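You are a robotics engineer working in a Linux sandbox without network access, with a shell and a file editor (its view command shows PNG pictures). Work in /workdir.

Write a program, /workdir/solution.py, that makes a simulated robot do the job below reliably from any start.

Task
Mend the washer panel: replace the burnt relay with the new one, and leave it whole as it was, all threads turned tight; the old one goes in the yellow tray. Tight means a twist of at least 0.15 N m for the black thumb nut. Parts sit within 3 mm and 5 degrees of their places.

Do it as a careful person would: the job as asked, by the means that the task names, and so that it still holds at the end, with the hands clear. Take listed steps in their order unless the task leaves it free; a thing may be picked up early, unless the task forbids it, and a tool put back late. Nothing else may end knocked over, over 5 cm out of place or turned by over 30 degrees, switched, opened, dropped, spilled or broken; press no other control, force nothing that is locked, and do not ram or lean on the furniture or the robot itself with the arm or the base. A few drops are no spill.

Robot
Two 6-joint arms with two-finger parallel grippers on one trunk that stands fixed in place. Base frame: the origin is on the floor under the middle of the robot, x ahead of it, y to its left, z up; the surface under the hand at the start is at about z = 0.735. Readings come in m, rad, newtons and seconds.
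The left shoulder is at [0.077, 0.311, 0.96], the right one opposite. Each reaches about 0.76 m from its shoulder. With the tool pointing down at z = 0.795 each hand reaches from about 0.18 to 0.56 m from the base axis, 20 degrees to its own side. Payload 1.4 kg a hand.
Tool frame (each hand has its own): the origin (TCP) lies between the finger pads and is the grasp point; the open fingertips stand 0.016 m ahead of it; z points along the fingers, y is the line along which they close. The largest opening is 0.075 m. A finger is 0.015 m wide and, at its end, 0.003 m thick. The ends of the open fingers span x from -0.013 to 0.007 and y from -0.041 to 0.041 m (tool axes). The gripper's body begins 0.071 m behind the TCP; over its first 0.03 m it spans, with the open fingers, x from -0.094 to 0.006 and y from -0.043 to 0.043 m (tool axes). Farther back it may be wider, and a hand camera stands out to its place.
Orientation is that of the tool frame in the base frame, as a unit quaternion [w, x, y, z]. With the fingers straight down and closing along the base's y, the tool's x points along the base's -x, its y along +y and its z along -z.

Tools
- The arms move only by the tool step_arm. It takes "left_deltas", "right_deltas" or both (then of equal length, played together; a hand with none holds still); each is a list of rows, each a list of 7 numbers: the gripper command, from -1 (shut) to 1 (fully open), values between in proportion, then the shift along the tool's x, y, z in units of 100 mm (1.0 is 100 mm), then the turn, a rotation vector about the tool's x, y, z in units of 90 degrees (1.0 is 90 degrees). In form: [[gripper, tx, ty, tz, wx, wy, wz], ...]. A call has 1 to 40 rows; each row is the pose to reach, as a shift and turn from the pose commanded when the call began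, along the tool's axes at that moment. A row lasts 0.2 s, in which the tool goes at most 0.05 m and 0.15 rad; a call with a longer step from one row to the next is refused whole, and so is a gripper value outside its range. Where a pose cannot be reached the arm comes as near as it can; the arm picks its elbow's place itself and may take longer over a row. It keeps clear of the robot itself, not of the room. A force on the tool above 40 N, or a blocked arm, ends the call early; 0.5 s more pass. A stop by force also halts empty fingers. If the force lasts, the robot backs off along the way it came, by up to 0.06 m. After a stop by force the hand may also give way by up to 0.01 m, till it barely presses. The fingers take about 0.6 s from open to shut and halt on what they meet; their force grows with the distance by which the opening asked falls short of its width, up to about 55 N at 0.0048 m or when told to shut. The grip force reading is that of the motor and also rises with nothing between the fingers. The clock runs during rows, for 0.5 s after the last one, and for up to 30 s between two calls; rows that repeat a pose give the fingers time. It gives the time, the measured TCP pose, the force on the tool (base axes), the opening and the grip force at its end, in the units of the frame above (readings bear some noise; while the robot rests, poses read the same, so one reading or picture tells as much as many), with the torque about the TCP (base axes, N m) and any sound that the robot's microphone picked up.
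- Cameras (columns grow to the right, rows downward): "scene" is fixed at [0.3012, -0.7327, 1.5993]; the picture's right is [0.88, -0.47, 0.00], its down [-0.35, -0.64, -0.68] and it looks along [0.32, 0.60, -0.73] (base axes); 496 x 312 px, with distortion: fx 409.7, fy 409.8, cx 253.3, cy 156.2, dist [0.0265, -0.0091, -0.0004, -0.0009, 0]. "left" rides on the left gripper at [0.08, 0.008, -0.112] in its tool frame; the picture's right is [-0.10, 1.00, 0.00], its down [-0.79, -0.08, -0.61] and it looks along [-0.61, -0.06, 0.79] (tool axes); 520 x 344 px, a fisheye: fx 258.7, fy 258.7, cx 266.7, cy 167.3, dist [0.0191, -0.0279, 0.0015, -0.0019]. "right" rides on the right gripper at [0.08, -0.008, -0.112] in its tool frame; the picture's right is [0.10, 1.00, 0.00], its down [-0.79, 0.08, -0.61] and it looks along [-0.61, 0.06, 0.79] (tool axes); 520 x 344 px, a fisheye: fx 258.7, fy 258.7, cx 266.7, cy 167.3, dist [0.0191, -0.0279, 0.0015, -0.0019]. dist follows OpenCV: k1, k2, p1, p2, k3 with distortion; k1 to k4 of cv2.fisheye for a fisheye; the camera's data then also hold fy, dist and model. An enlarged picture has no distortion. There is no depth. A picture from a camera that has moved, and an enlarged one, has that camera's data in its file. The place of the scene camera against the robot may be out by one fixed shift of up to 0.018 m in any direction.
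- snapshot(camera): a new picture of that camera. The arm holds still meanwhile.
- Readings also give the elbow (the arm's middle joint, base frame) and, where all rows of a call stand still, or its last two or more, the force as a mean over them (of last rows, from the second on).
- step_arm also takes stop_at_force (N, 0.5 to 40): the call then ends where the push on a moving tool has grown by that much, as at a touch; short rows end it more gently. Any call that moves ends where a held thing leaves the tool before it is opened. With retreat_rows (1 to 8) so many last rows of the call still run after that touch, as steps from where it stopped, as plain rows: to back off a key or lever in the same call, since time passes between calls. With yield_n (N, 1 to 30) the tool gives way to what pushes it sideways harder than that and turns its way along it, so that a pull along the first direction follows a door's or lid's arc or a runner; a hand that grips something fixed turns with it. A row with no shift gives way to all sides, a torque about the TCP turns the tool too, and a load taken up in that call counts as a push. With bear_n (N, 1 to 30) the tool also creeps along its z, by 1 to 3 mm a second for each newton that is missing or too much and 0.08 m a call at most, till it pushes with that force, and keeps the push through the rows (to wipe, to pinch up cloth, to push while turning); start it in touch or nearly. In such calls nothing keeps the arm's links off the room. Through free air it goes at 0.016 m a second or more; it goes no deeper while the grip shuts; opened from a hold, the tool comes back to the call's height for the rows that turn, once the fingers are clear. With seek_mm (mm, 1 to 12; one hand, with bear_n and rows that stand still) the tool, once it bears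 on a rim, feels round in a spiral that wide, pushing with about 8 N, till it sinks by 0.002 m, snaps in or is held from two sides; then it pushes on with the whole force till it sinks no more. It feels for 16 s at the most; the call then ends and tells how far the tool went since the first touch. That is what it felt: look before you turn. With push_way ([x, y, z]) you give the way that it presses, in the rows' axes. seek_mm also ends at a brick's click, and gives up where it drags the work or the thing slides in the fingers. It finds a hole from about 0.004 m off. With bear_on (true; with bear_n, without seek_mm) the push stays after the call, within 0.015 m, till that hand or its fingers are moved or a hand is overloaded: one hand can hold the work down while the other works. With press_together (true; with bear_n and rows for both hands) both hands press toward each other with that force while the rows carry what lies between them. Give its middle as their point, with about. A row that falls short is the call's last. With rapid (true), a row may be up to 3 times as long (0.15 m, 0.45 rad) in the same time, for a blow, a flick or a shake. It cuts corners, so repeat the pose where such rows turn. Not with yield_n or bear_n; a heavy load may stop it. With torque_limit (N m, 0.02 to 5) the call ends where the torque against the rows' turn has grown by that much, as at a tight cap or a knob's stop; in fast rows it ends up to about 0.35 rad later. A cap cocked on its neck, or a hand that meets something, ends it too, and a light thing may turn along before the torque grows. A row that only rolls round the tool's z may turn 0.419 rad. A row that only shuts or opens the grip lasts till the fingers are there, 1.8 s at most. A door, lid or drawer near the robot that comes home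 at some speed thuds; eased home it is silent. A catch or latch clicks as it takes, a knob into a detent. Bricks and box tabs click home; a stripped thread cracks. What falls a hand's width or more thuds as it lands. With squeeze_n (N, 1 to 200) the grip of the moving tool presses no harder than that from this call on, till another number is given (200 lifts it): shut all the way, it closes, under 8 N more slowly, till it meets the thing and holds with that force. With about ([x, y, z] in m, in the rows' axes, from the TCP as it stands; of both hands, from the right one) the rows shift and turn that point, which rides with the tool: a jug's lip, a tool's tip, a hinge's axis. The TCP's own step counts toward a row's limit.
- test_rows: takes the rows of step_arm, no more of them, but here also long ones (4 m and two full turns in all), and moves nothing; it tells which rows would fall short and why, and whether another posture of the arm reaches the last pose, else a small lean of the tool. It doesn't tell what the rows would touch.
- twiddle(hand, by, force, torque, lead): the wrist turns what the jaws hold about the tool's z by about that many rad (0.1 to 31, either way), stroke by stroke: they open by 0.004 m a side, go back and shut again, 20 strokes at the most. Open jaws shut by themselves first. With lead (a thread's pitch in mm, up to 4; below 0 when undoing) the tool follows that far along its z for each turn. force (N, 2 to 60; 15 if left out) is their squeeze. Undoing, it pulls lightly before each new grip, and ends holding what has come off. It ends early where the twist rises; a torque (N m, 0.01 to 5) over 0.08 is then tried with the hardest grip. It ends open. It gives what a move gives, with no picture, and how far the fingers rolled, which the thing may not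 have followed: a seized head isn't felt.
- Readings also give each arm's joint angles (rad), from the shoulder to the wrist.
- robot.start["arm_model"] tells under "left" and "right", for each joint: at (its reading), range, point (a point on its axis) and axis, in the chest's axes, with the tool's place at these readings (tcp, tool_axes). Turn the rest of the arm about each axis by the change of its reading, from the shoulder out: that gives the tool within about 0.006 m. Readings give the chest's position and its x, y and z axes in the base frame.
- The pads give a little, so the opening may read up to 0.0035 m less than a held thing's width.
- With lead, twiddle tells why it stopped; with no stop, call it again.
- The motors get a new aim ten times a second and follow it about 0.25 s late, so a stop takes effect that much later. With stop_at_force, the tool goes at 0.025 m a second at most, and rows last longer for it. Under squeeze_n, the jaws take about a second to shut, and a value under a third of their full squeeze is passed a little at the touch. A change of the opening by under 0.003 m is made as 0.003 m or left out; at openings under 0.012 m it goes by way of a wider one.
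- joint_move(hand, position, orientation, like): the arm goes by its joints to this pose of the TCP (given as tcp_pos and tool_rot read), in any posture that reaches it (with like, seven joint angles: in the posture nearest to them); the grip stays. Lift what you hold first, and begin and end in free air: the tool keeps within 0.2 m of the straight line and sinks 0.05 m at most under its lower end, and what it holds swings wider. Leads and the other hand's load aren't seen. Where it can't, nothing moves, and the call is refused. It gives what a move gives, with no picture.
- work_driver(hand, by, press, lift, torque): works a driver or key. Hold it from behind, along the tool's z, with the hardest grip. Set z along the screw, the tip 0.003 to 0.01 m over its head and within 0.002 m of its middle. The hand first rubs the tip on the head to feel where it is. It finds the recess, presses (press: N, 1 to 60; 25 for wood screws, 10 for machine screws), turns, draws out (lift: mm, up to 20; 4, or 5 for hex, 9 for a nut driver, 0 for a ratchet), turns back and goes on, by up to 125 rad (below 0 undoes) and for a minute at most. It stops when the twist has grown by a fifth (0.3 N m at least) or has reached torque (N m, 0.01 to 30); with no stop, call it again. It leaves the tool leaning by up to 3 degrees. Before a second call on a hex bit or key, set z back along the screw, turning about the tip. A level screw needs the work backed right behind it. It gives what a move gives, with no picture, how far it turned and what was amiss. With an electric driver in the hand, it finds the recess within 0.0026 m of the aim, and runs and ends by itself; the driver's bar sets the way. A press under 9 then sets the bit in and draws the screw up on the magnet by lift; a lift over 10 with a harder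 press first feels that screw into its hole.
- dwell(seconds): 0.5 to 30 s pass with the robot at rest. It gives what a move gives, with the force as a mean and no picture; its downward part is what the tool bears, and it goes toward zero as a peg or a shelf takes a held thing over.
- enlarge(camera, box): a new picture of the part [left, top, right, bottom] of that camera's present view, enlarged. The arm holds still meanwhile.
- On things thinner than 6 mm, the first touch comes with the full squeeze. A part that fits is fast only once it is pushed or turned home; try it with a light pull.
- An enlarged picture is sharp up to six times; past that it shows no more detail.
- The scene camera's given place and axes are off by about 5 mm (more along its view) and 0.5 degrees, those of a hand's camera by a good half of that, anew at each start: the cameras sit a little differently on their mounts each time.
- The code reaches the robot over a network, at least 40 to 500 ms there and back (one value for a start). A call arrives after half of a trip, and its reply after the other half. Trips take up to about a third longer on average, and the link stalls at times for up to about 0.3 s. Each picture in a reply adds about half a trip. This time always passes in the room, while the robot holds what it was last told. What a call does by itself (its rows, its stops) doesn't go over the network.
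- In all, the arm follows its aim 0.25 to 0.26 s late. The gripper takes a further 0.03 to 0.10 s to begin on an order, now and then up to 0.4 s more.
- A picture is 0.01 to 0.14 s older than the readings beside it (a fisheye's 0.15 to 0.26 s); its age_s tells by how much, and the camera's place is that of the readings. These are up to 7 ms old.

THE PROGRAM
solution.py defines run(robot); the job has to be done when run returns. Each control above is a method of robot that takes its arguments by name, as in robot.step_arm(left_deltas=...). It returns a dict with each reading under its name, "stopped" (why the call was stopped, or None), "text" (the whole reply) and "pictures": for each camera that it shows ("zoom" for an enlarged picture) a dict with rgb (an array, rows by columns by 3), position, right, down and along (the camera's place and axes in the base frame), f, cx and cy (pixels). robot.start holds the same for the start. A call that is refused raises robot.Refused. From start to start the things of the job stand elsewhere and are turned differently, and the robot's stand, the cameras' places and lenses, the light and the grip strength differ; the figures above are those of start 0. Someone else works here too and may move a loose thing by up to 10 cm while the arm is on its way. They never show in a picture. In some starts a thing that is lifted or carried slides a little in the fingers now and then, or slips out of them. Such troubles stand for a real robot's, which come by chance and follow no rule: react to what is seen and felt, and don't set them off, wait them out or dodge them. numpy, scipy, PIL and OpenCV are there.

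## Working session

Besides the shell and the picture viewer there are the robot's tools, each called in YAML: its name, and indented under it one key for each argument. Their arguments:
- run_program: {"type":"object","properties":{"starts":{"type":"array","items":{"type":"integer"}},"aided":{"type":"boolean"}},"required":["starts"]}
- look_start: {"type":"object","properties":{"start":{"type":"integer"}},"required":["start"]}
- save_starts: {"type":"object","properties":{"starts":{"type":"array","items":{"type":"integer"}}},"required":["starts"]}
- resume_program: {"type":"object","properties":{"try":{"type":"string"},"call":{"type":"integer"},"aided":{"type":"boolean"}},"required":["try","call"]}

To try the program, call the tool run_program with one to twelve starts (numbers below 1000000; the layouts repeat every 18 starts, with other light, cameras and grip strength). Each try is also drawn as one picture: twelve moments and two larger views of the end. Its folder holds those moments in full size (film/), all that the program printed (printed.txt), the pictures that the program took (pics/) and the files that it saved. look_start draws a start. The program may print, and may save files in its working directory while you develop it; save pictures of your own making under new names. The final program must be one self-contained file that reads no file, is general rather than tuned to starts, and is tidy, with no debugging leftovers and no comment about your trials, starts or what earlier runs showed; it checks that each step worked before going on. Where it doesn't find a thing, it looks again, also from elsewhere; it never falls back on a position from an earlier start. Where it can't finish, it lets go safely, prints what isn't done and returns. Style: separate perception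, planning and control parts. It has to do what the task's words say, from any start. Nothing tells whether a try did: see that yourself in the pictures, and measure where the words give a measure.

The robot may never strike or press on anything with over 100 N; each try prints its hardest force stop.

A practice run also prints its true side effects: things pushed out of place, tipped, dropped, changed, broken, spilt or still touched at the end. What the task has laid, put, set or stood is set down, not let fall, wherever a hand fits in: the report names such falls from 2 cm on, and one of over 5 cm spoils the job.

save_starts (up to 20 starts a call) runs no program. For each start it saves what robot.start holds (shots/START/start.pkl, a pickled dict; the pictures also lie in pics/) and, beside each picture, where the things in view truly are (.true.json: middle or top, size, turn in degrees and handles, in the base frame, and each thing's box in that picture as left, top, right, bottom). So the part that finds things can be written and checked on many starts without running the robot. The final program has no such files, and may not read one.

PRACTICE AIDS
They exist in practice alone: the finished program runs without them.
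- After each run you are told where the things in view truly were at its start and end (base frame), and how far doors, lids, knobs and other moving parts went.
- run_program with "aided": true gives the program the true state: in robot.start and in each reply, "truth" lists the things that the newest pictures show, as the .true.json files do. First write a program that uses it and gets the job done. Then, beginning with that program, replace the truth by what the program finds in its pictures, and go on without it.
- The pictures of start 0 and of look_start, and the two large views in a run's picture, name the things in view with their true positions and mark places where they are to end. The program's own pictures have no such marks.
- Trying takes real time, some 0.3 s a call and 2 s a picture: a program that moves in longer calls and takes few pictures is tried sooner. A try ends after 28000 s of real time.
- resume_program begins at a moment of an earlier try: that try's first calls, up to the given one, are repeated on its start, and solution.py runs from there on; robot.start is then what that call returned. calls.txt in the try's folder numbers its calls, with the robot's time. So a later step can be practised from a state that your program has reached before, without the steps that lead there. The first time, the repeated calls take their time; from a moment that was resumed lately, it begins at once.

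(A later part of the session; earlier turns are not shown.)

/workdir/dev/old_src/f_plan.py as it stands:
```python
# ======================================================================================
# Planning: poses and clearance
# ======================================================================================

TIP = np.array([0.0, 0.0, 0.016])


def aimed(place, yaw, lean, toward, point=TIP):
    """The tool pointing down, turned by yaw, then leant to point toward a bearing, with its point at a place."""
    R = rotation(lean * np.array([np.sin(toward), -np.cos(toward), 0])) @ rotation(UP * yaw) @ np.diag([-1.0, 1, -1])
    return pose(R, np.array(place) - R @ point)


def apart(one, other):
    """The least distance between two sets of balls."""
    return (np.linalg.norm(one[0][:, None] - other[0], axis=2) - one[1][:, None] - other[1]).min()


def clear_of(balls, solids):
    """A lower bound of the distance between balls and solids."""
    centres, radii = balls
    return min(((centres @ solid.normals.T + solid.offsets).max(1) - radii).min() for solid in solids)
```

```bash
cd /workdir; cat src/d_scene.py
```

```text
# ======================================================================================
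# Perception: what is where
# ======================================================================================

class Part:
    """A loose thing. Its pose is in the board's frame, or in the tool's while a hand holds it.

    The fingertips take it at the height hold; it looks the same after a turn by period;
    home is its seat in the housing, where it stays while it is fitted.
    """

    def __init__(self, name, solids, period, hold=0.0, squeeze=0.0, home=None, fitted=True):
        self.name, self.solids, self.period, self.hold, self.squeeze = name, solids, period, hold * MM, squeeze
        self.home = None if home is None else upright(np.array(home) * MM)
        self.fitted = fitted and home is not None
        self.pose = self.home if self.fitted else None
        self.hand = None
        self.size = np.ptp(np.vstack([solid.points for solid in solids]), axis=0)

    def where(self):
        return self.hand.tool @ self.pose if self.hand else self.pose

    def put(self, T):
        self.pose = inverse(self.hand.tool) @ T if self.hand else T

    def yaws(self, step):
        return np.arange(0, self.period or step, step)


class View:
    """Pictures from one pose of a hand camera."""

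    def __init__(self, arm, pictures):
        self.arm, self.pictures = arm, pictures

    @property
    def board(self):
        """The board's frame in the camera's."""
        return self.arm.mount @ inverse(self.arm.tool)

    @property
    def up(self):
        return self.board[:3, 2]


class Scene:
    def __init__(self, arms):
        self.arms = arms
        self.housing = Part('housing', HOUSING, 2 * np.pi, home=(0, 0, 0))
        self.fascia = Part('fascia', FASCIA, 2 * np.pi, 8, 35, (0, 0, 21))
        self.knob = Part('knob', KNOB, 0, 7, 50, (0, SHAFT_Y, 45))
        self.left_nut = Part('left nut', NUT, 0, 7, 30, (0, STUD_Y, 45))
        self.right_nut = Part('right nut', NUT, 0, 7, 30, (0, -STUD_Y, 45))
        self.hood = Part('hood', HOOD, np.pi, 11, 18, (0, SOCKET_Y, 17))
        self.old_relay = Part('burnt relay', OLD_RELAY, np.pi, 10, 50, (0, SOCKET_Y, 19))
        self.new_relay = Part('new relay', NEW_RELAY, np.pi, 10, 50, (0, SOCKET_Y, 19), fitted=False)
        self.tray = Part('tray', TRAY, np.pi)
        self.parts = [self.housing, self.fascia, self.knob, self.left_nut, self.right_nut, self.hood,
                      self.old_relay, self.new_relay, self.tray]

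    def seat(self, part):
        return self.housing.pose @ part.home

    def solids(self, without=()):
        """The solids of the parts whose poses are known."""
        return [solid for part in self.parts if part not in without and part.pose is not None
                for solid in placed(part.solids, part.where())]

    def backdrop(self, view, without=(), board=BOARD):
        """The hands, the board and all parts but some, in the camera's frame."""
        hands = [solid for arm in self.arms for solid in placed(gripper(arm.opening), arm.tool)]
        return placed(hands + board + self.solids(without), view.board)

    def floor(self, place):
        """The height of what a loose thing stands on at a place."""
        solids = BOARD + (placed(FASCIA[:1], self.fascia.pose) if self.fascia.fitted else [])
        tops = [solid.points[:, 2].max() for solid in solids]
        return max([0.0] + [top for solid, top in zip(solids, tops) if solid.distance(np.r_[place[:2], top]) < 1e-6])

    # ---- where the hand is

    def look(self, arm, aim, halves):
        """Take pictures about a place and learn from them where the hand is."""
        aim = carry(arm.mount @ inverse(arm.tool), aim)
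        view = View(arm, [arm.picture(aim, half) for half in halves])
        view.placed = self.place_hand(view)
        return view

    def landmarks(self, view):
        steady = [self.housing] + [self.fascia] * self.fascia.fitted
        return (BOARD + [solid for part in steady for solid in placed(part.solids, part.pose)],
                self.backdrop(view, steady, []))

    def place_hand(self, view):
        marks, others = self.landmarks(view)
        board, tool, pictures = view.board, view.arm.tool, view.pictures
        place, turn = view.arm.calibration.doubt()
        best = fit_shape(pictures, marks, board, others, view.up, [3 * place] * 3 + [3 * turn] * 3, (10, 6, 4, 3), tool)
        if best.share < 0.7:
            tilt, roll = np.arange(-9, 9.1, 0.75) * DEG, np.arange(-8, 8.1, 2) * DEG
            guesses = sweep(pictures[0], marks, board, others, view.up, pose(None, [0, 0.03, -0.06]),
                            [0, 0, 0, tilt, tilt, roll], keep=4)
            other = self.best_of(view, guesses, marks, others)
            if other.share > max(0.6, best.share + 0.1) and other.count > 150:
                best = other
                view.arm.calibration.loosen()
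        return self.adopt(view, best)

    @staticmethod
    def best_of(view, guesses, marks, others):
        """The best match of the landmarks from rough guesses."""
        tool, matches = view.arm.tool, []
        for guess in guesses:
            rough = fit_shape(view.pictures[:1], marks, guess, others, view.up, [0.02] * 3 + [0.1] * 3,
                              (16, 12, 8, 6), tool, 10)
            matches.append(fit_shape(view.pictures, marks, rough.pose, others, view.up, [0.01] * 3 + [0.05] * 3,
                                     (7, 4, 3), tool))
        return max(matches, key=lambda match: match.share * np.sqrt(match.count))

    @staticmethod
    def adopt(view, match):
        if match.share < 0.55 or match.count < 100:
            return False
        seen = inverse(match.pose) @ view.arm.mount
        axes = np.kron(np.eye(2), seen[:3, :3])
        view.arm.calibration.learn(seen, axes @ match.spread @ axes.T)
        return True

    def find_board(self, arm, aim):
        """Find the panel with nothing but a rough idea of where the board lies."""
        view = View(arm, [arm.picture(carry(arm.mount @ inverse(arm.tool), aim), 165)])
        spots = self.candidates(self.fascia, view, np.zeros(3), 0.3, np.arange(-12, 12.1, 3) * DEG, 3, 0.021, self.parts)
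        for spot in spots:
            trial, before = spot @ inverse(self.fascia.pose), arm.calibration.base
            arm.calibration.base = inverse(trial) @ before
            marks, others = self.landmarks(view)
            guesses = [view.board @ pose(None, [0, y * MM, 0]) for y in (0, -10, 10, -20, 20, -35, 35)]
            match = self.best_of(view, guesses, marks, others)
            if match.share > 0.65 and match.count > 200:
                return self.adopt(view, match)
            arm.calibration.base = before
        return False

    @staticmethod
    def mount_camera(arm):
        """Find the fingers in the picture, to know just where the camera sits on the hand."""
        picture = arm.picture(arm.mount[:3, 3], 85)
        solids, shifts = gripper(arm.opening), np.arange(-9, 9.1, 1) * MM
        guess = sweep(picture, solids, arm.mount, [], UP, pose(), [shifts, shifts, shifts[::2], 0, 0, 0], step=5)[0]
        match = fit_shape([picture], solids, guess, [], UP, [0.005] * 3 + [0.002, 0.0005, 0.004], step=3)
        if match.share > 0.6:
            arm.mount = match.pose
        return match.share > 0.6

    # ---- where a part is

    def measure(self, part, view, T, freedom, reaches=(10, 6, 4, 3)):
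        """Match a part near the pose T; the result is in the board's frame."""
        board = view.board
        match = fit_shape(view.pictures[::-1], part.solids, board @ T, self.backdrop(view, [part]), view.up,
                          freedom, reaches, step=4.0)
        match.pose = inverse(board) @ match.pose
        return match

    def refit(self, part, view, freedom):
        """Correct the pose of a part that is about where it was."""
        match = self.measure(part, view, part.where(), freedom)
        if match.share > 0.5 and match.count > 15:
            part.put(match.pose)
            return True
        return False

    def refit_panel(self, view):
        """The housing has some play in its nest, and the fascia on its pins."""
        before = self.housing.pose
        for part in [self.housing] + [self.fascia] * self.fascia.fitted:
            self.refit(part, view, [0.5 * MM, 0.5 * MM, 1e-5, 1e-5, 1e-5, 0.004])
        for part in self.parts:
            if part.fitted and part not in (self.housing, self.fascia):
                part.pose = self.housing.pose @ inverse(before) @ part.pose

    def candidates(self, part, view, centre, radius, yaws, keep, floor, without):
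        """Poses at which a patch of the part's colour and outline shows."""
        picture, board, others = view.pictures[0], view.board, self.backdrop(view, without)
        cell = max(1.2 * MM, part.size[1] / 100)
        marks = np.arange(-radius, radius, cell)
        grid = np.stack(np.meshgrid(centre[0] + marks, centre[1] + marks, [floor + part.size[2]], indexing='ij'), -1)[:, :, 0]
        points = carry(board, grid)
        pixels = picture.pixels(points)
        shown = ((pixels > 0) & (pixels < picture.size - 1)).all(2) & (points[..., 2] > 0.03)
        colour = part.solids[0].colour
        _, which, normal = cast(others, picture.rays(pixels.reshape(-1, 2)))
        expected = likeness(shade(others, which, normal, view.up), colour).reshape(shown.shape)
        score = likeness(picture.colours(pixels) * white_balance(picture, others, view.up), colour)
        score = (score * shown * (expected < 0.6)).astype(np.float32)
        return [upright(grid[tuple(at)] - UP * part.size[2], yaw)
                for at, yaw in blobs(score, part.solids[0].points[:, :2] / cell, yaws, keep)]

    def spot(self, part, view, centre, radius):
        """Find a loose part that stands within a radius of a place."""
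        floor, eye = self.floor(centre), inverse(view.board)[:3, 3]
        best, mark = None, 0.0
        for T in self.candidates(part, view, centre, radius + part.size[1], part.yaws(7.5 * DEG), 4, floor, [part]):
            sight = T[:3, 3] + UP * part.size[2] - eye
            near = {self.floor(T[:3, 3] + 0.008 * level(k * np.pi / 2)) for k in range(4)}
            for height in near:
                guess = shifted(T, sight * (height - floor) / sight[2])
                match = self.measure(part, View(view.arm, view.pictures[:1]), guess,
                                     [0.004, 0.004, 0.0005, 0.002, 0.002, 0.15 if part.period else 1e-5], (8, 6, 4, 3))
                if match.count > 12 and match.share > 0.55:
                    worth = match.share * np.sqrt(self.colour_fits(part, view, match.pose))
                    if worth > mark:
                        best, mark = match.pose, worth
        if mark < 0.3:
            return False
        part.pose = self.same_way_round(part, view, best)
        return True

    def colour_fits(self, part, view, T):
        picture, top = view.pictures[0], part.solids[0].points * [0.8, 0.8, 0] + UP * part.size[2]
        pixels = picture.pixels(carry(view.board @ T, np.vstack([top, top * [0.85, 0.85, 1]])))
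        gains = white_balance(picture, self.backdrop(view), view.up)
        return np.median(likeness(picture.colours(pixels[None])[0] * gains, part.solids[0].colour))

    def same_way_round(self, part, view, T):
        """Of a part's two look-alike poses, the one that its print or its last pose tells."""
        if part is self.new_relay:
            flip = not lettering_upright(view.pictures[-1], view.board @ T, part.size[2])
        else:
            flip = part.period == np.pi and part.pose is not None and abs(yaw_of(inverse(part.pose) @ T)) > np.pi / 2
        return upright(T[:3, 3], yaw_of(T) + np.pi * flip)
```

```bash
cd /workdir; cat src/e_model.py src/f_plan.py
```

```text
# ======================================================================================
# Planning: arm kinematics and their calibration
# ======================================================================================

JOINTS = [0, 1, 3, 4, 5, 6]          # the six that move, among the seven read


class Chain:
    """The arm as its motors read it, in the robot's base frame."""

    def __init__(self, start, side):
        model, chest = start['arm_model'][side], np.array(start['chest position'])
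        self.rest = np.array(model['at'])[JOINTS]
        self.limits = np.array(model['range'])[JOINTS]
        self.points = np.array(model['point'])[JOINTS] + chest
        axes = np.array(model['axis'])[JOINTS]
        self.axes = axes / np.linalg.norm(axes, axis=1)[:, None]
        self.skews = [skew(axis) for axis in self.axes]
        self.tool = pose(squared(np.array(model['tool_axes']).T), np.array(model['tcp']) + chest)

    def links(self, q):
        """The tool's pose, a point on each joint's axis, and the axes."""
        R, t, points, axes = np.eye(3), np.zeros(3), [], []
        for point, axis, K, angle in zip(self.points, self.axes, self.skews, q - self.rest):
            points.append(R @ point + t)
            axes.append(R @ axis)
            turn = np.eye(3) + np.sin(angle) * K + (1 - np.cos(angle)) * K @ K
            t = t + R @ (point - turn @ point)
            R = R @ turn
        return pose(R, t) @ self.tool, np.array(points), np.array(axes)

    def forward(self, q):
        """The tool's pose and the Jacobian."""
        T, points, axes = self.links(q)
        return T, np.vstack([np.cross(axes, T[:3, 3] - points).T, axes.T])


def solve_joints(forward, target, q):
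    """Joint angles near q that give the target pose, or None."""
    q = np.array(q, float)
    for _ in range(25):
        T, J = forward(q)
        error = gap(target, T)
        if np.abs(error).max() < 1e-5:
            return q
        change = np.linalg.solve(J.T @ J + 1e-6 * np.eye(6), J.T @ error)
        q += change * min(1, 0.4 / np.abs(change).max())
    return None


class Calibration:
    """Kalman filter for where the tool truly is in the board's frame.

    The state holds the joints' offsets, the shift and turn of the arm's foot, the play of
    each joint, and a local remainder that is forgotten as the arm moves on.
    """
    OFFSET, FOOT, PLAY, LOCAL = (slice(6 * k, 6 * k + 6) for k in range(4))
    LOCAL_SPREAD = np.array([0.8 * MM] * 3 + [0.004] * 3)
    PLAY_WIDTH = np.array([0.004, 0.002, 0.002, 0.002, 0.002, 0.002])

    def __init__(self, chain, base, q):
        self.chain, self.base, self.q = chain, base, q
        self.slack = np.zeros(6)
        self.state = np.zeros(24)
        self.state[self.PLAY] = [-0.003, 0, 0, 0, -0.001, -0.001]
        self.spread = np.diag(np.r_[[0.02, 0.02, 0.02, 0.05, 0.05, 0.06], [0.03, 0.03, 0.015], [0.01, 0.01, 0.05],
                                    [0.002] * 6, self.LOCAL_SPREAD] ** 2)

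    def follow(self, q):
        """Take note that the motors have gone to q."""
        self.slack = np.clip(self.slack + (q - self.q) / self.PLAY_WIDTH, -1, 1)
        kept = np.ones(24)
        kept[self.LOCAL] = np.exp(-np.linalg.norm((q - self.q) * [3, 3, 3, 2, 2, 1]))
        self.state *= kept
        self.spread *= np.outer(kept, kept)
        self.spread[self.LOCAL, self.LOCAL] += np.diag(self.LOCAL_SPREAD ** 2 * (1.02 - kept[-1] ** 2))
        self.q = q

    def loosen(self):
        """Allow that the board has been shifted."""
        self.spread[self.FOOT, self.FOOT] += np.diag([0.005, 0.005, 0, 0, 0, 0.01]) ** 2

    def forward(self, q):
        x = self.state
        T, J = self.chain.forward(q + x[self.OFFSET] + x[self.PLAY] * self.slack)
        base = self.foot()
        return nudged(base @ T, x[self.LOCAL]), np.vstack([base[:3, :3] @ J[:3], base[:3, :3] @ J[3:]])

    def foot(self):
        """The robot's base frame in the board's."""
        return twist(self.state[self.FOOT]) @ self.base

    def balls(self, q, opening):
        """Centres and radii of balls that cover the hand and the forearm."""
        T, points, axes = self.chain.links(q + self.state[self.OFFSET])
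        fingers = [(x, side * (y + opening / 2 / MM), z, r) for x, y, z, r in FINGER_BALLS for side in (-1, 1)]
        hand = np.array(fingers + BODY_BALLS) * MM
        motor = axes[4] * np.sign(axes[4] @ (points[4] - points[5]))
        arm = [points[4] - 0.02 * motor, points[4] + 0.025 * motor, points[3] - 0.02 * axes[3], points[3] + 0.02 * axes[3],
               *[points[3] + s * (points[2] - points[3]) for s in (0.2, 0.4, 0.6)]]
        centres = carry(self.foot(), np.vstack([carry(T, hand[:, :3]), arm]))
        return centres, np.r_[hand[:, 3], [0.036] * len(arm)]

    def _sensitivity(self):
        T, J = self.forward(self.q)
        foot = np.eye(6)
        foot[:3, 3:] = -skew(T[:3, 3])
        return T, np.hstack([J, foot, J * self.slack, np.eye(6)])

    def doubt(self):
        """How far off the tool's place and its turn may be."""
        _, H = self._sensitivity()
        variance = np.diag(H @ self.spread @ H.T)
        return np.sqrt(variance[:3].max()), np.sqrt(variance[3:].max())

    def learn(self, seen, spread):
        """Take in a seen tool pose with its covariance, in the board's axes."""
        before = self.state.copy()
        for _ in range(3):
            T, H = self._sensitivity()
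            gain = self.spread @ H.T @ np.linalg.inv(H @ self.spread @ H.T + spread)
            self.state = before + gain @ (gap(seen, T) + H @ (self.state - before))
        self.spread -= gain @ H @ self.spread
        self.spread = (self.spread + self.spread.T) / 2


# ======================================================================================
# Planning: poses, forces and clearance
# ======================================================================================

TIP = np.array([0.0, 0.0, 0.016])
LEANS = np.array([15, 20, 25, 30, 10, 36, 43, 50]) * DEG        # in the order of preference
HEAD_ROOM = 0.05 * UP
MOST_GIVE = 0.133                # the farthest a command may lie from the tool
MOST_FORCE = 36.5


def aimed(place, yaw, lean, toward=None, point=TIP):
    """The tool pointing down, turned by yaw, then leant to point toward a bearing, with its point at a place."""
    toward = yaw if toward is None else toward
    R = rotation(lean * level(toward - np.pi / 2)) @ rotation(UP * yaw) @ np.diag([-1.0, 1, -1])
    return pose(R, np.array(place) - R @ point)


def apart(one, other):
    """The least distance between two sets of balls."""
    return (np.linalg.norm(one[0][:, None] - other[0], axis=2) - one[1][:, None] - other[1]).min()


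def fingers_clear(T, opening, solids, margin):
    points = carry(T, np.vstack([solid.frame() for solid in gripper(opening)[2:]]))
    return all(solid.distance(points).min() > margin for solid in solids)


def safe_height(start, end, radius, solids):
    """The top of what stands near a straight way."""
    low, high = np.minimum(start, end)[:2] - radius, np.maximum(start, end)[:2] + radius
    return max([0.0] + [solid.points[:, 2].max() for solid in solids
                        if (solid.points[:, :2].max(0) > low).all() and (solid.points[:, :2].min(0) < high).all()])


def lookout(arm, place, distance=0.19):
    """A pose from which the camera has a place and its surroundings in view."""
    for nearer, lean in itertools.product((0, 0.04, 0.08, 0.14), np.array([10, 20, 30]) * DEG):
        yaw = arm.bearing_of(place)
        T = aimed(place - nearer * level(yaw), yaw / 2, lean, point=distance * UP)
        if arm.reaches(T):
            return T
    return None


class Grip:
    """The tool's pose in a part's frame, the part's width there, and the pose to bring it to."""

    def __init__(self, tool, width, goal):
        self.tool, self.width, self.goal = tool, width, goal
        self.opening = min(FULL_OPENING, width + 0.018)


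def plan_grip(arm, part, goals, yaws, obstacles):
    """The best grip that the arm can take where the part is and at one of the goals, or None.

    The hand leans only about the line along which it closes, so the part stays upright.
    """
    if yaws is None:
        turns = np.arange(4) * 90 * DEG if part.period else np.arange(-180, 180, 15) * DEG
        yaws = sorted(turns, key=lambda yaw: abs(wrap(yaw + yaw_of(part.pose) - arm.bearing_of(part.pose[:3, 3]))))
    for margin, yaw in itertools.product((2 * MM, -1.5 * MM), yaws):
        width = part.size[1] if abs(np.cos(yaw)) > 0.5 else part.size[0]
        offsets = (0, 0.015, 0.03) if part.size[1] > FULL_OPENING else (0,)
        for lean, offset in itertools.product(LEANS, offsets) if width < FULL_OPENING else ():
            grip = Grip(aimed(part.hold * UP - offset * level(yaw), yaw, lean), width, None)
            for T in [part.pose, *goals]:
                fine = arm.reaches(T @ grip.tool) and arm.reaches(shifted(T @ grip.tool, HEAD_ROOM)) \
                    and fingers_clear(T @ grip.tool, grip.opening, obstacles, margin)
                if T is part.pose and not fine:
                    break
                if T is not part.pose and fine:
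                    grip.goal = T
                    return grip
    return None


def plan_stroke(arm, centre):
    """The tool's pose in mid stroke on a nut, and how far it can swing to either side."""
    for swing, lean in itertools.product(np.array([75, 62, 50, 35]) * DEG, LEANS[:4]):
        T = aimed(centre, arm.bearing_of(centre), lean)
        if all(arm.reaches(shifted(swivelled(T, centre, angle), rise * UP))
               for angle in (-swing, 0, swing) for rise in (0, 0.03)):
            return T, swing
    raise Trouble('no way to turn the nut')


def plan_force(arm, q, point, wanted):
    """A force with up to the wanted upward part (below 0: downward) that the soft arm can exert.

    Slanting it toward the line from the shoulder takes load off the joints, so it is
    slanted as little as will do.
    """
    T, J = arm.calibration.forward(q)
    bearing, best = arm.bearing_of(T[:3, 3]), np.zeros(3)
    for slant, share in [(0, 0), *itertools.product((0.08, 0.16, 0.24, 0.32, 0.4), (0, 0.5, 1))]:
        way = np.sign(wanted) * (UP - slant * level(share * bearing))
        give = np.linalg.norm(J[:3] @ arm.bearing(q, way, point))
        force = way * min(abs(wanted), MOST_GIVE / give, MOST_FORCE / np.linalg.norm(way))
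        if abs(force[2]) > abs(best[2]) + 0.3:
            best = force
    return best


def plan_helper(helper, places, puller, q_pull, width):
    """The pose in which the helper's shut fingers hold the panel down best beside the pulling hand."""
    pull = plan_force(puller, q_pull, TIP, MOST_FORCE)
    sprung = [puller.calibration.balls(q_pull + puller.bearing(q_pull, pull * s, TIP), width) for s in (0, 0.3, 0.6, 1)]
    side, best, mark = np.sign(puller.calibration.forward(q_pull)[0][1, 3]), None, 0.0
    for place, yaw, lean, toward in itertools.product(places, (-40, -15, 15), (8, 15, 22, 29), (0, 30, 60)):
        bearing = helper.bearing_of(place)
        T = aimed(place, bearing + side * yaw * DEG, lean * DEG, bearing + side * toward * DEG)
        q = helper.solve(T)
        if q is None or not helper.reaches(shifted(T, 0.02 * UP)):
            continue
        push = plan_force(helper, q, TIP, -MOST_FORCE)
        worth = (-push[2] - 0.3 * abs(push[1]) - 0.1 * abs(push[0])) * (0.135 + side * place[1])
        if worth > mark:
            room = min(apart(helper.calibration.balls(q, 0), balls) for balls in sprung)
            aim_room = apart(helper.calibration.balls(q + helper.bearing(q, push, TIP), 0), sprung[0])
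            if min(room, aim_room) > 0.014:
                best, mark = T, worth
    if best is None:
        raise Trouble('no room for a second hand on the panel')
    return best


def free_spots(part, place, yaws, others):
    """Poses on the mat, nearest to a place first, at which a part has room for itself and the fingers."""
    spots = []
    for dx, dy in sorted(itertools.product((0, -0.04, -0.08), (0, 0.03, -0.03, 0.06, -0.06, 0.1, -0.1)),
                         key=lambda shift: np.hypot(*shift)):
        for yaw in yaws:
            T = upright(np.array([place[0] + dx, place[1] + dy, 0]), yaw)
            points = carry(T, np.vstack([solid.frame() for solid in part.solids]))
            if safe_height(points.min(0), points.max(0), 0.025, others) == 0:
                spots.append(T)
    return spots
```

```bash
cd /workdir; cat src/g_arm.py
```

```text
# ======================================================================================
# Control: one arm
# ======================================================================================

ROUGH_BOARD = np.array([0.5, 0.0, 0.735])                        # in the robot's base frame
STIFFNESS = np.array([80.0, 80.0, 80.0, 10.0, 10.0, 10.0])       # N m per rad of each joint


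class Arm:
    """Moves by joint commands that make up for the joints' friction and softness."""

    def __init__(self, robot, side):
        self.robot, self.side = robot, side
        self.chain = Chain(robot.start, side)
        self.calibration = self.partner = None
        self.friction = np.array([0.006, 0.026, 0.016, 0.010, 0.011, 0.011])     # rad of command
        self.sag = np.zeros(6)
        self.width = FULL_OPENING
        self.load, self.heard = None, ''
        self.read(robot.start)
        self.command = self.q.copy()
        self.calibration = Calibration(self.chain, pose(None, -ROUGH_BOARD), self.q)
        self.camera_data = robot.start['pictures'][side]
        self.mount = inverse(camera_pose(self.camera_data)) @ self.chain.forward(self.q)[0]

    def read(self, reply):
        q = np.array(reply[f'{self.side}_joint angles'])[JOINTS]
        T, J = self.chain.forward(q)
        miss = np.array(reply[f'{self.side}_tcp_pos']) - T[:3, 3]
        self.q = q + J[:3].T @ np.linalg.solve(J[:3] @ J[:3].T + 0.02 * np.eye(3), miss)
        self.opening = reply[f'{self.side}_opening']
        self.force = np.array(reply[f'{self.side}_ft_force'])
        self.torque = np.array(reply[f'{self.side}_torque'])
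        self.heard += str(reply.get('heard', ''))
        if self.calibration:
            self.calibration.follow(self.q)

    @property
    def tool(self):
        return self.calibration.forward(self.q)[0]

    @property
    def tip(self):
        return carry(self.tool, TIP)

    def bearing_of(self, place):
        """The way from the shoulder to a place."""
        way = place - carry(self.calibration.foot(), self.chain.points[0])
        return np.arctan2(way[1], way[0])

    def solve(self, target):
        """Joint angles, well within their limits, for a pose of the tool, or None."""
        bearing = self.bearing_of(target[:3, 3])
        roll = wrap(bearing - np.arctan2(-target[0, 1], target[1, 1]))
        q = solve_joints(self.calibration.forward, target, [-bearing, 0.6, 1.3, 1.0, np.pi / 2, roll])
        return q if q is not None and self.within_limits(q, 0.15) else None

    def reaches(self, target):
        return self.solve(target) is not None

    def joints_for(self, target, near=None):
        q = solve_joints(self.calibration.forward, target, self.q if near is None else near)
        if q is None or not self.within_limits(q, 0.02):
            raise Trouble(f'the {self.side} hand cannot reach {target[:3, 3].round(3)}')
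        return q

    def within_limits(self, q, margin):
        low, high = self.chain.limits.T
        return bool((q > low + margin).all() and (q < high - margin).all() and q[2] > 0.3 + margin)

    def play(self, commands, widths=None, **options):
        """Send joint commands as rows, adding rows where a step would be too long."""
        widths = [self.width] * len(commands) if widths is None else widths
        low, high = self.chain.limits.T
        low = np.maximum(low + 0.005, [-9, -9, 0.3, -9, -9, -9])
        steps, last = [], self.command
        for q, width in zip(commands, widths):
            q = np.clip(q, low, high - 0.005)
            move = gap(self.chain.forward(q)[0], self.chain.forward(last)[0])
            count = int(max(np.linalg.norm(move[:3]) / 0.044, np.linalg.norm(move[3:]) / 0.14) / (3 if options.get('rapid') else 1)) + 1
            steps += [(last + (q - last) * (k + 1) / count, width) for k in range(count)]
            last = q
        for first in range(0, len(steps), 40):
            origin, rows = inverse(self.chain.forward(self.command)[0]), []
            for q, width in steps[first:first + 40]:
                row = origin @ self.chain.forward(q)[0]
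                rows.append([float(v) for v in (np.clip(2 * width / FULL_OPENING - 1, -1, 1), *row[:3, 3] * 10,
                                                *turn_of(row[:3, :3]) / (np.pi / 2))])
            reply = self.robot.step_arm(**{f'{self.side}_deltas': rows}, **options)
            self.command, self.width = q, width
            self.read(reply)
            self.partner.read(reply)
            if reply['stopped']:
                self.command = self.q.copy()
            if self.load and self.opening < self.load - 0.007:
                raise Slipped(f'the {self.side} hand lost what it held')
            if reply['stopped']:
                return False
        return True

    def lead(self, path, start=None):
        """Commands that run ahead of a joint path by the friction of the joints that move."""
        moves = np.diff([self.q if start is None else start, *path], axis=0)
        return np.array(path) + self.sag + self.friction * np.clip(moves / 0.0004, -1, 1)

    def follow(self, path, free=True):
        """Go along a joint path and come to rest at its end; a move in free air teaches the friction."""
        before, commands = self.q, self.lead(path)
        end, ahead = path[-1], commands[-1] - path[-1] - self.sag
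        if self.play([*commands, commands[-1], commands[-1], end + self.sag + 0.3 * ahead]) and free:
            last = end - (path[-8] if len(path) >= 8 else before)
            sliding = (np.abs(ahead) > 0.99 * self.friction) & (last * np.sign(ahead) > 0.015)
            miss = sliding * np.clip(end - self.q, -0.008, 0.008)
            self.friction = np.maximum(self.friction + 0.15 * miss * np.sign(ahead), 0.002)
            self.sag += 0.15 * miss

    def line(self, target, pace=0.01, start=None):
        """The joint path of a straight move of the tool, easing in and out."""
        path = [self.q if start is None else start]
        here = self.calibration.forward(path[0])[0]
        move = gap(target, here)
        for s in eased(int(1.5 * max(np.linalg.norm(move[:3]) / pace, np.linalg.norm(move[3:]) / (4 * pace))) + 2):
            path.append(self.joints_for(nudged(here, move * s), path[-1]))
        return path[1:]

    def arc(self, target, start, pace=0.03):
        """The path of a move that is straight in the joints."""
        end = self.solve(target)
        if end is None:
            raise Trouble(f'the {self.side} hand cannot reach {target[:3, 3].round(3)}')
        way = np.linalg.norm(target[:3, 3] - self.calibration.forward(start)[0][:3, 3])
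        return [start + (end - start) * s for s in eased(int(1.5 * max(way, np.abs(end - start).max() / 3) / pace) + 2)]

    def glide(self, target, pace=0.01, free=True):
        self.follow(self.line(target, pace), free)

    def trim(self, target, point, tolerance, height=1.5 * MM, tries=6, spin=0.025):
        """Bring a point of the tool to its place in the target by short pushes on single joints."""
        goal, boost = carry(target, point), np.zeros(6)
        for _ in range(tries):
            T, J = self.calibration.forward(self.q)
            J = np.vstack([J[:3] - skew(T[:3, :3] @ point) @ J[3:], J[3:]])
            error = np.r_[goal - carry(T, point), gap(target, T)[3:]]
            flat, turn = np.linalg.norm(error[:2]), np.linalg.norm(error[3:])
            if flat < tolerance and abs(error[2]) < height and turn < 0.025 and abs(error[5]) < spin:
                return True
            coarse = flat > 3 * MM or abs(error[2]) > height or turn > 0.025
            used = np.array([coarse] * 3 + [True] * 3)
            weight = np.array([1, 1, 0.7 * coarse, 0.05, 0.05, 0.05])
            A = J * weight[:, None] * used
            wanted = np.linalg.solve(A.T @ A + 0.02 ** 2 * np.eye(6), A.T @ (error * weight))
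            way = np.sign(wanted) * (np.abs(wanted) > [0.002, 0.002, 0.003, 0.0009, 0.0012, spin / 3])
            before, push = self.q, np.abs(way) * wanted + way * (self.friction + boost)
            self.play([before + self.sag + push * s for s in (0.6, 1, 1, 1, 0.3)])
            stuck = (way != 0) & ((self.q - before) * way < 0.3 * np.abs(wanted))
            boost = np.where(stuck, boost + 0.002, 0.0)
        return False

    def set_width(self, width, squeeze=None):
        self.load = None
        self.play([self.command], [width], **({} if squeeze is None else {'squeeze_n': squeeze}))

    def relax(self):
        """Take all push off the motors."""
        self.play([self.command + (self.q + self.sag - self.command) * s
                   for s in eased(2 + int(np.abs(self.command - self.q).max() / 0.05))])

    def bearing(self, q, force, point, torque=(0, 0, 0)):
        """How far the commands must lie beyond q for the tool to exert a force at a point of its own."""
        T, J = self.calibration.forward(q)
        return J.T @ np.r_[force, np.cross(T[:3, :3] @ point, force) + torque] / STIFFNESS

    def picture(self, aim, half):
        """An enlarged picture about a point in the camera's frame; half is its half width in px."""
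        data = self.camera_data
        off = np.hypot(aim[0], aim[1]) + 1e-9
        centre = np.array([data['cx'], data['cy']]) + data['f'] * np.arctan2(off, aim[2]) * aim[:2] / off
        centre = np.clip(centre, half, np.array(data['rgb'].shape[1::-1]) - half)
        frame = [int(v) for v in (*(centre - half), *(centre + half))]
        return Picture(self.robot.enlarge(camera=self.side, box=frame)['pictures']['zoom'])


def eased(count):
    s = np.arange(1, count + 1) / count
    return s * s * (3 - 2 * s)
```

```bash
cd /workdir; cat src/h_work.py
```

```text
# ======================================================================================
# Control: skills
# ======================================================================================

HELD = np.array([3 * MM, 0.5 * MM, 2 * MM, 0.01, 0.02, 0.01])      # how a part may lie in the fingers
PITCH, THREAD = 1 * MM, 6 * MM


class Hands:
    """What the two hands can do with the parts."""

    def __init__(self, robot):
        self.left, self.right = Arm(robot, 'left'), Arm(robot, 'right')
        self.left.partner, self.right.partner = self.right, self.left
        self.scene = Scene([self.left, self.right])
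        self.resting = []

    def held_by(self, arm):
        return next((part for part in self.scene.parts if part.hand is arm), None)

    # ---- getting about

    def travel(self, arm, target, alone=True):
        """Go up, across and down, no higher than what stands on the way asks for."""
        if alone:
            self.rest(arm.partner)
        if arm in self.resting:
            self.resting.remove(arm)
        part = self.held_by(arm)
        lowest = TIP if part is None else part.pose[:3, 3]
        start, end = carry(arm.tool, lowest), carry(target, lowest)
        radius = 0.045 if part is None else 0.025 + part.size[1] / 2 * (part.size[1] > FULL_OPENING) + 0.015
        height = safe_height(start, end, radius, BOARD + self.scene.solids([part])) + 0.02
        if np.linalg.norm((end - start)[:2]) < 0.012 and np.linalg.norm(gap(target, arm.tool)[3:]) < 0.2:
            height = 0.0
        path = arm.line(shifted(arm.tool, UP * (height - start[2])), 0.015) if start[2] < height - 3 * MM else []
        above = shifted(target, UP * (height - end[2])) if end[2] < height - 3 * MM else target
        try:
            path += arm.line(above, 0.03, path[-1] if path else None)
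        except Trouble:
            path += arm.arc(above, path[-1] if path else arm.q)
        arm.follow(path if above is target else path + arm.line(target, 0.015, path[-1]))

    def rest(self, arm):
        if arm not in self.resting:
            place = carry(arm.calibration.foot(), arm.chain.points[0] * [0, 1.1, 0] + [0.3, 0, 0])
            self.travel(arm, aimed([place[0], place[1], 0.17], 0, 10 * DEG), alone=False)
            self.resting.append(arm)

    def rise(self, arm, height):
        arm.glide(shifted(arm.tool, UP * height), free=False)

    # ---- finding

    def survey(self):
        """Find the board with each hand's camera."""
        for arm, side in ((self.left, 1), (self.right, -1)):
            for x, y in ((0, 0.08), (0, 0), (0.06, 0.08), (-0.06, 0.08), (0, 0.2), (0, -0.08)):
                place = np.array([x, side * y, 0.02])
                target = lookout(arm, place)
                if target is not None:
                    self.travel(arm, target)
                    self.scene.mount_camera(arm)
                    if self.scene.find_board(arm, place):
                        break
            else:
                raise Trouble('the panel was not found')

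    def find(self, arm, part, place, radius=0.13):
        """Look for a part about a place, then round about it and with the other hand."""
        ring = [(0, 0), (-0.1, 0), (0.08, 0), (0, 0.14), (0, -0.14), (-0.12, 0.14), (-0.12, -0.14), (-0.2, 0)]
        for looker, (dx, dy) in itertools.product((arm, arm.partner), ring):
            aim = np.array([place[0] + dx, place[1] + dy, 0.01])
            target = lookout(looker, aim, 0.15)
            if target is not None and self.held_by(looker) is None:
                self.travel(looker, target)
                if self.scene.spot(part, self.scene.look(looker, aim, (165,)), aim, radius):
                    return
        raise Trouble(f'the {part.name} was not found')

    def sight(self, arm, part):
        """Look closely at a part below the hand; True if it is there."""
        scene, centre = self.scene, part.pose[:3, 3] + UP * part.size[2] / 2
        view = scene.look(arm, centre, (165,) if part is scene.fascia else (150, 70))
        if not part.fitted:
            return scene.spot(part, view, centre, 0.03)
        scene.refit_panel(view)
        return view.placed

    # ---- taking and setting down

    def reach_for(self, arm, part, goals, yaws=None):
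        """Bring the open fingers round a part; the grip, or None if none leads to a goal."""
        for _ in range(6):
            obstacles = BOARD + self.scene.solids([part, self.scene.tray])
            grip = plan_grip(arm, part, goals(), yaws, obstacles)
            if grip is None:
                return None
            before = part.pose
            arm.width = grip.opening
            self.travel(arm, shifted(before @ grip.tool, UP * (part.size[2] - part.hold + 0.028)))
            if not self.sight(arm, part):
                if not part.fitted:
                    self.find(arm, part, before[:3, 3])
            elif np.linalg.norm(gap(part.pose, before) * [1, 1, 1, 0, 0, 0.06]) < 0.012:
                target = part.pose @ grip.tool
                if np.linalg.norm(gap(part.pose, before)[:3]) > 3 * MM:
                    arm.glide(shifted(target, UP * (part.size[2] - part.hold + 0.012)))
                arm.glide(target)
                arm.trim(target, TIP, 1.2 * MM, tries=4)
                return grip
        raise Trouble(f'the {part.name} could not be approached')

    def close(self, arm, part, grip):
        """Shut the fingers on a part; True if they hold it."""
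        arm.set_width(0, part.squeeze)
        if not grip.width - 0.0045 < arm.opening < grip.width + 0.003:
            arm.set_width(grip.opening)
            self.rise(arm, 0.03)
            return False
        seen, meant = inverse(arm.tool) @ part.pose, inverse(grip.tool)
        part.pose = pose(rotation(gap(seen, meant)[3:] * [0, 1, 0]) @ meant[:3, :3], seen[:3, 3] * [1, 0, 1])
        part.hand, arm.load = arm, arm.opening
        return True

    def let_go(self, arm, part, T=None):
        """Open the fingers and draw them off; the part is left upright, or at T."""
        here = part.where()
        arm.relax()
        arm.set_width(min(FULL_OPENING, arm.opening + 0.016))
        part.hand = None
        part.pose = upright(here[:3, 3], yaw_of(here)) if T is None else T
        self.rise(arm, part.size[2] - part.hold + 0.018)

    def set_down(self, arm, part, goals):
        """Stand a held part at the first of some poses where nothing is in the way."""
        for goal in goals[:4]:
            target = goal @ inverse(part.pose)
            if not arm.reaches(target):
                continue
            self.travel(arm, shifted(target, UP * 0.012))
            path = arm.line(shifted(target, -UP * 3 * MM), 0.006)
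            push = arm.lead(path)[-1] + arm.bearing(path[-1], -2.5 * UP, TIP)
            arm.play([*arm.lead(path), push, push, push])
            if part.where()[2, 3] < goal[2, 3] + 0.008:
                here = part.where()
                return self.let_go(arm, part, upright([here[0, 3], here[1, 3], goal[2, 3]], yaw_of(here)))
        raise Trouble(f'no place to set the {part.name} down')

    # ---- pulling off

    def hold_down(self, helper, places, puller, width):
        target = plan_helper(helper, places, puller, puller.q, width)
        side = np.sign(carry(target, TIP)[1] - puller.tip[1])
        helper.width = 0.0
        self.travel(helper, shifted(target, [0, 0.04 * side, 0.04]), alone=False)
        helper.glide(shifted(target, UP * 0.014))
        self.scene.look(helper, carry(target, TIP), (150,))
        helper.trim(shifted(target, UP * 0.008), TIP, 2 * MM, 3 * MM, 3)
        helper.glide(shifted(target, -UP * 3 * MM), 0.005, free=False)
        q = helper.q
        push = helper.bearing(q, plan_force(helper, q, TIP, -MOST_FORCE), TIP)
        helper.play([q + helper.sag + push * s for s in np.linspace(0.1, 1, 12)])
        if abs(gap(target, helper.tool)[2]) > 0.009:
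            self.release_hold(helper, side)
            raise Trouble('the panel is not held down')
        return side

    def release_hold(self, helper, side):
        helper.relax()
        self.rise(helper, 0.02)
        helper.glide(shifted(helper.tool, [-0.01, 0.05 * side, 0.02]), 0.02)

    def pull(self, arm):
        """Pull harder and harder till the held part pops off."""
        q, start, arm.heard = arm.q, arm.tip[2], ''
        last = start
        for wanted in (6, 10, 13, 16, *range(18, 38, 2)):
            command = q + arm.sag + arm.bearing(q, plan_force(arm, q, TIP, wanted), TIP)
            arm.play([command] * 2)
            if arm.heard or arm.tip[2] > last + 5 * MM:
                break
            last = arm.tip[2]
        if 'pop' in arm.heard:
            arm.relax()
            return True
        arm.play([command + (q + arm.sag - command) * s for s in eased(10)])
        return False

    def pull_off(self, arm, part, grip, places):
        helper = arm.partner
        side = self.hold_down(helper, places, arm, grip.opening)
        try:
            done = self.close(arm, part, grip) and self.pull(arm)
        finally:
            self.release_hold(helper, side)
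        if done:
            part.fitted = False
        elif part.hand:
            self.let_go(arm, part, self.scene.seat(part))
        return done

    # ---- fitting

    def check_hold(self, arm, part):
        """Look at the seat and at how the part lies in the fingers."""
        scene = self.scene
        view = scene.look(arm, part.where()[:3, 3], (150,) if part is scene.fascia else (150, 60))
        if part is not scene.fascia:
            scene.refit_panel(view)
        return scene.refit(part, view, HELD)

    def watch(self, arm, part):
        """The fascia hides the housing from the hand that holds it, so the other hand looks."""
        watcher, side = arm.partner, 1 if arm is self.right else -1
        if watcher in self.resting:
            self.travel(watcher, aimed([-0.075, 0.175 * side, 0.11], -0.35 * side, 15 * DEG), alone=False)
        view = self.scene.look(watcher, np.array([0, 0.06 * side, 0.035]), (130,))
        self.scene.refit_panel(view)
        return view.placed and self.scene.refit(part, view, [1 * MM, 3 * MM, 1 * MM, 0.01, 0.003, 0.003])

    def line_up(self, arm, part, goal, height, tolerance):
        """Hold a part exactly over its seat."""
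        def target(above):
            return shifted(goal(), UP * (above - goal()[2, 3])) @ inverse(part.pose)

        look = self.watch if part is self.scene.fascia else self.check_hold
        self.check_hold(arm, part)
        if look == self.watch:
            look(arm, part)
        arm.glide(target(height + 3 * MM), 0.006)
        for _ in range(3):
            look(arm, part)
            miss = gap(target(height + 3 * MM), arm.tool)
            offset = np.linalg.norm((goal()[:3, 3] - part.where()[:3, 3])[:2])
            if offset < tolerance and abs(miss[5]) * part.size[1] / 2 < tolerance and abs(miss[2]) < 2 * MM:
                return
            arm.trim(target(height + 3 * MM), part.pose[:3, 3], 0.6 * tolerance, spin=tolerance / part.size[1])

    def lower(self, arm, part, goal, depth):
        """Let a part down into its seat till it is no higher than depth, wriggling where it catches."""
        stalls = 0
        while part.where()[2, 3] > depth + 1.2 * MM:
            before = part.where()[2, 3]
            target = shifted(goal, UP * (max(before - 0.007, depth - 1.5 * MM) - goal[2, 3])) @ inverse(part.pose)
            path = arm.line(target, 0.004)
            commands = list(arm.lead(path))
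            if stalls:
                for k in range(12):
                    force = 0.9 * stalls * min(1, k / 3, (11 - k) / 2) * level(k * 1.05) - 2 * UP
                    commands.append(commands[len(path) - 1] + arm.bearing(path[-1], force, part.pose[:3, 3]))
            arm.play(commands + commands[-1:])
            stalls = stalls + 1 if before - part.where()[2, 3] < 1.5 * MM else 0
            if stalls > 3:
                return False
        return True

    def push_home(self, arm, part):
        """Push harder and harder till the part clicks."""
        q, point = arm.q, part.pose[:3, 3]
        for wanted in range(6, 37, 3):
            if 'click' in arm.heard:
                break
            arm.play([q + arm.sag + arm.bearing(q, plan_force(arm, q, point, -wanted), point)] * 2)
        arm.relax()
        return 'click' in arm.heard

    def insert(self, arm, part, turn, mouth, depth):
        """Bring a held part, turned by so much from its home, through the mouth of its seat."""
        def goal():
            return self.scene.seat(part) @ upright([0, 0, 0], turn)

        hover = 0.066 if part is self.scene.fascia else max(mouth + 0.012, 0.045 * (part is self.scene.hood))
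        self.travel(arm, shifted(goal(), UP * (hover - goal()[2, 3])) @ inverse(part.pose))
        for dx, dy in ((0, 0), (0, 0), (1, 0), (-1, 0), (0, 1), (0, -1)):
            def tried():
                return shifted(goal(), np.array([dx, dy, 0]) * 1.5 * MM)

            self.line_up(arm, part, tried, mouth, 0.7 * MM)
            arm.heard = ''
            if self.lower(arm, part, tried(), depth):
                return
            arm.relax()
            arm.glide(shifted(goal(), UP * (mouth + 0.01 - goal()[2, 3])) @ inverse(part.pose), free=False)
        raise Trouble(f'the {part.name} does not go into its seat')
```

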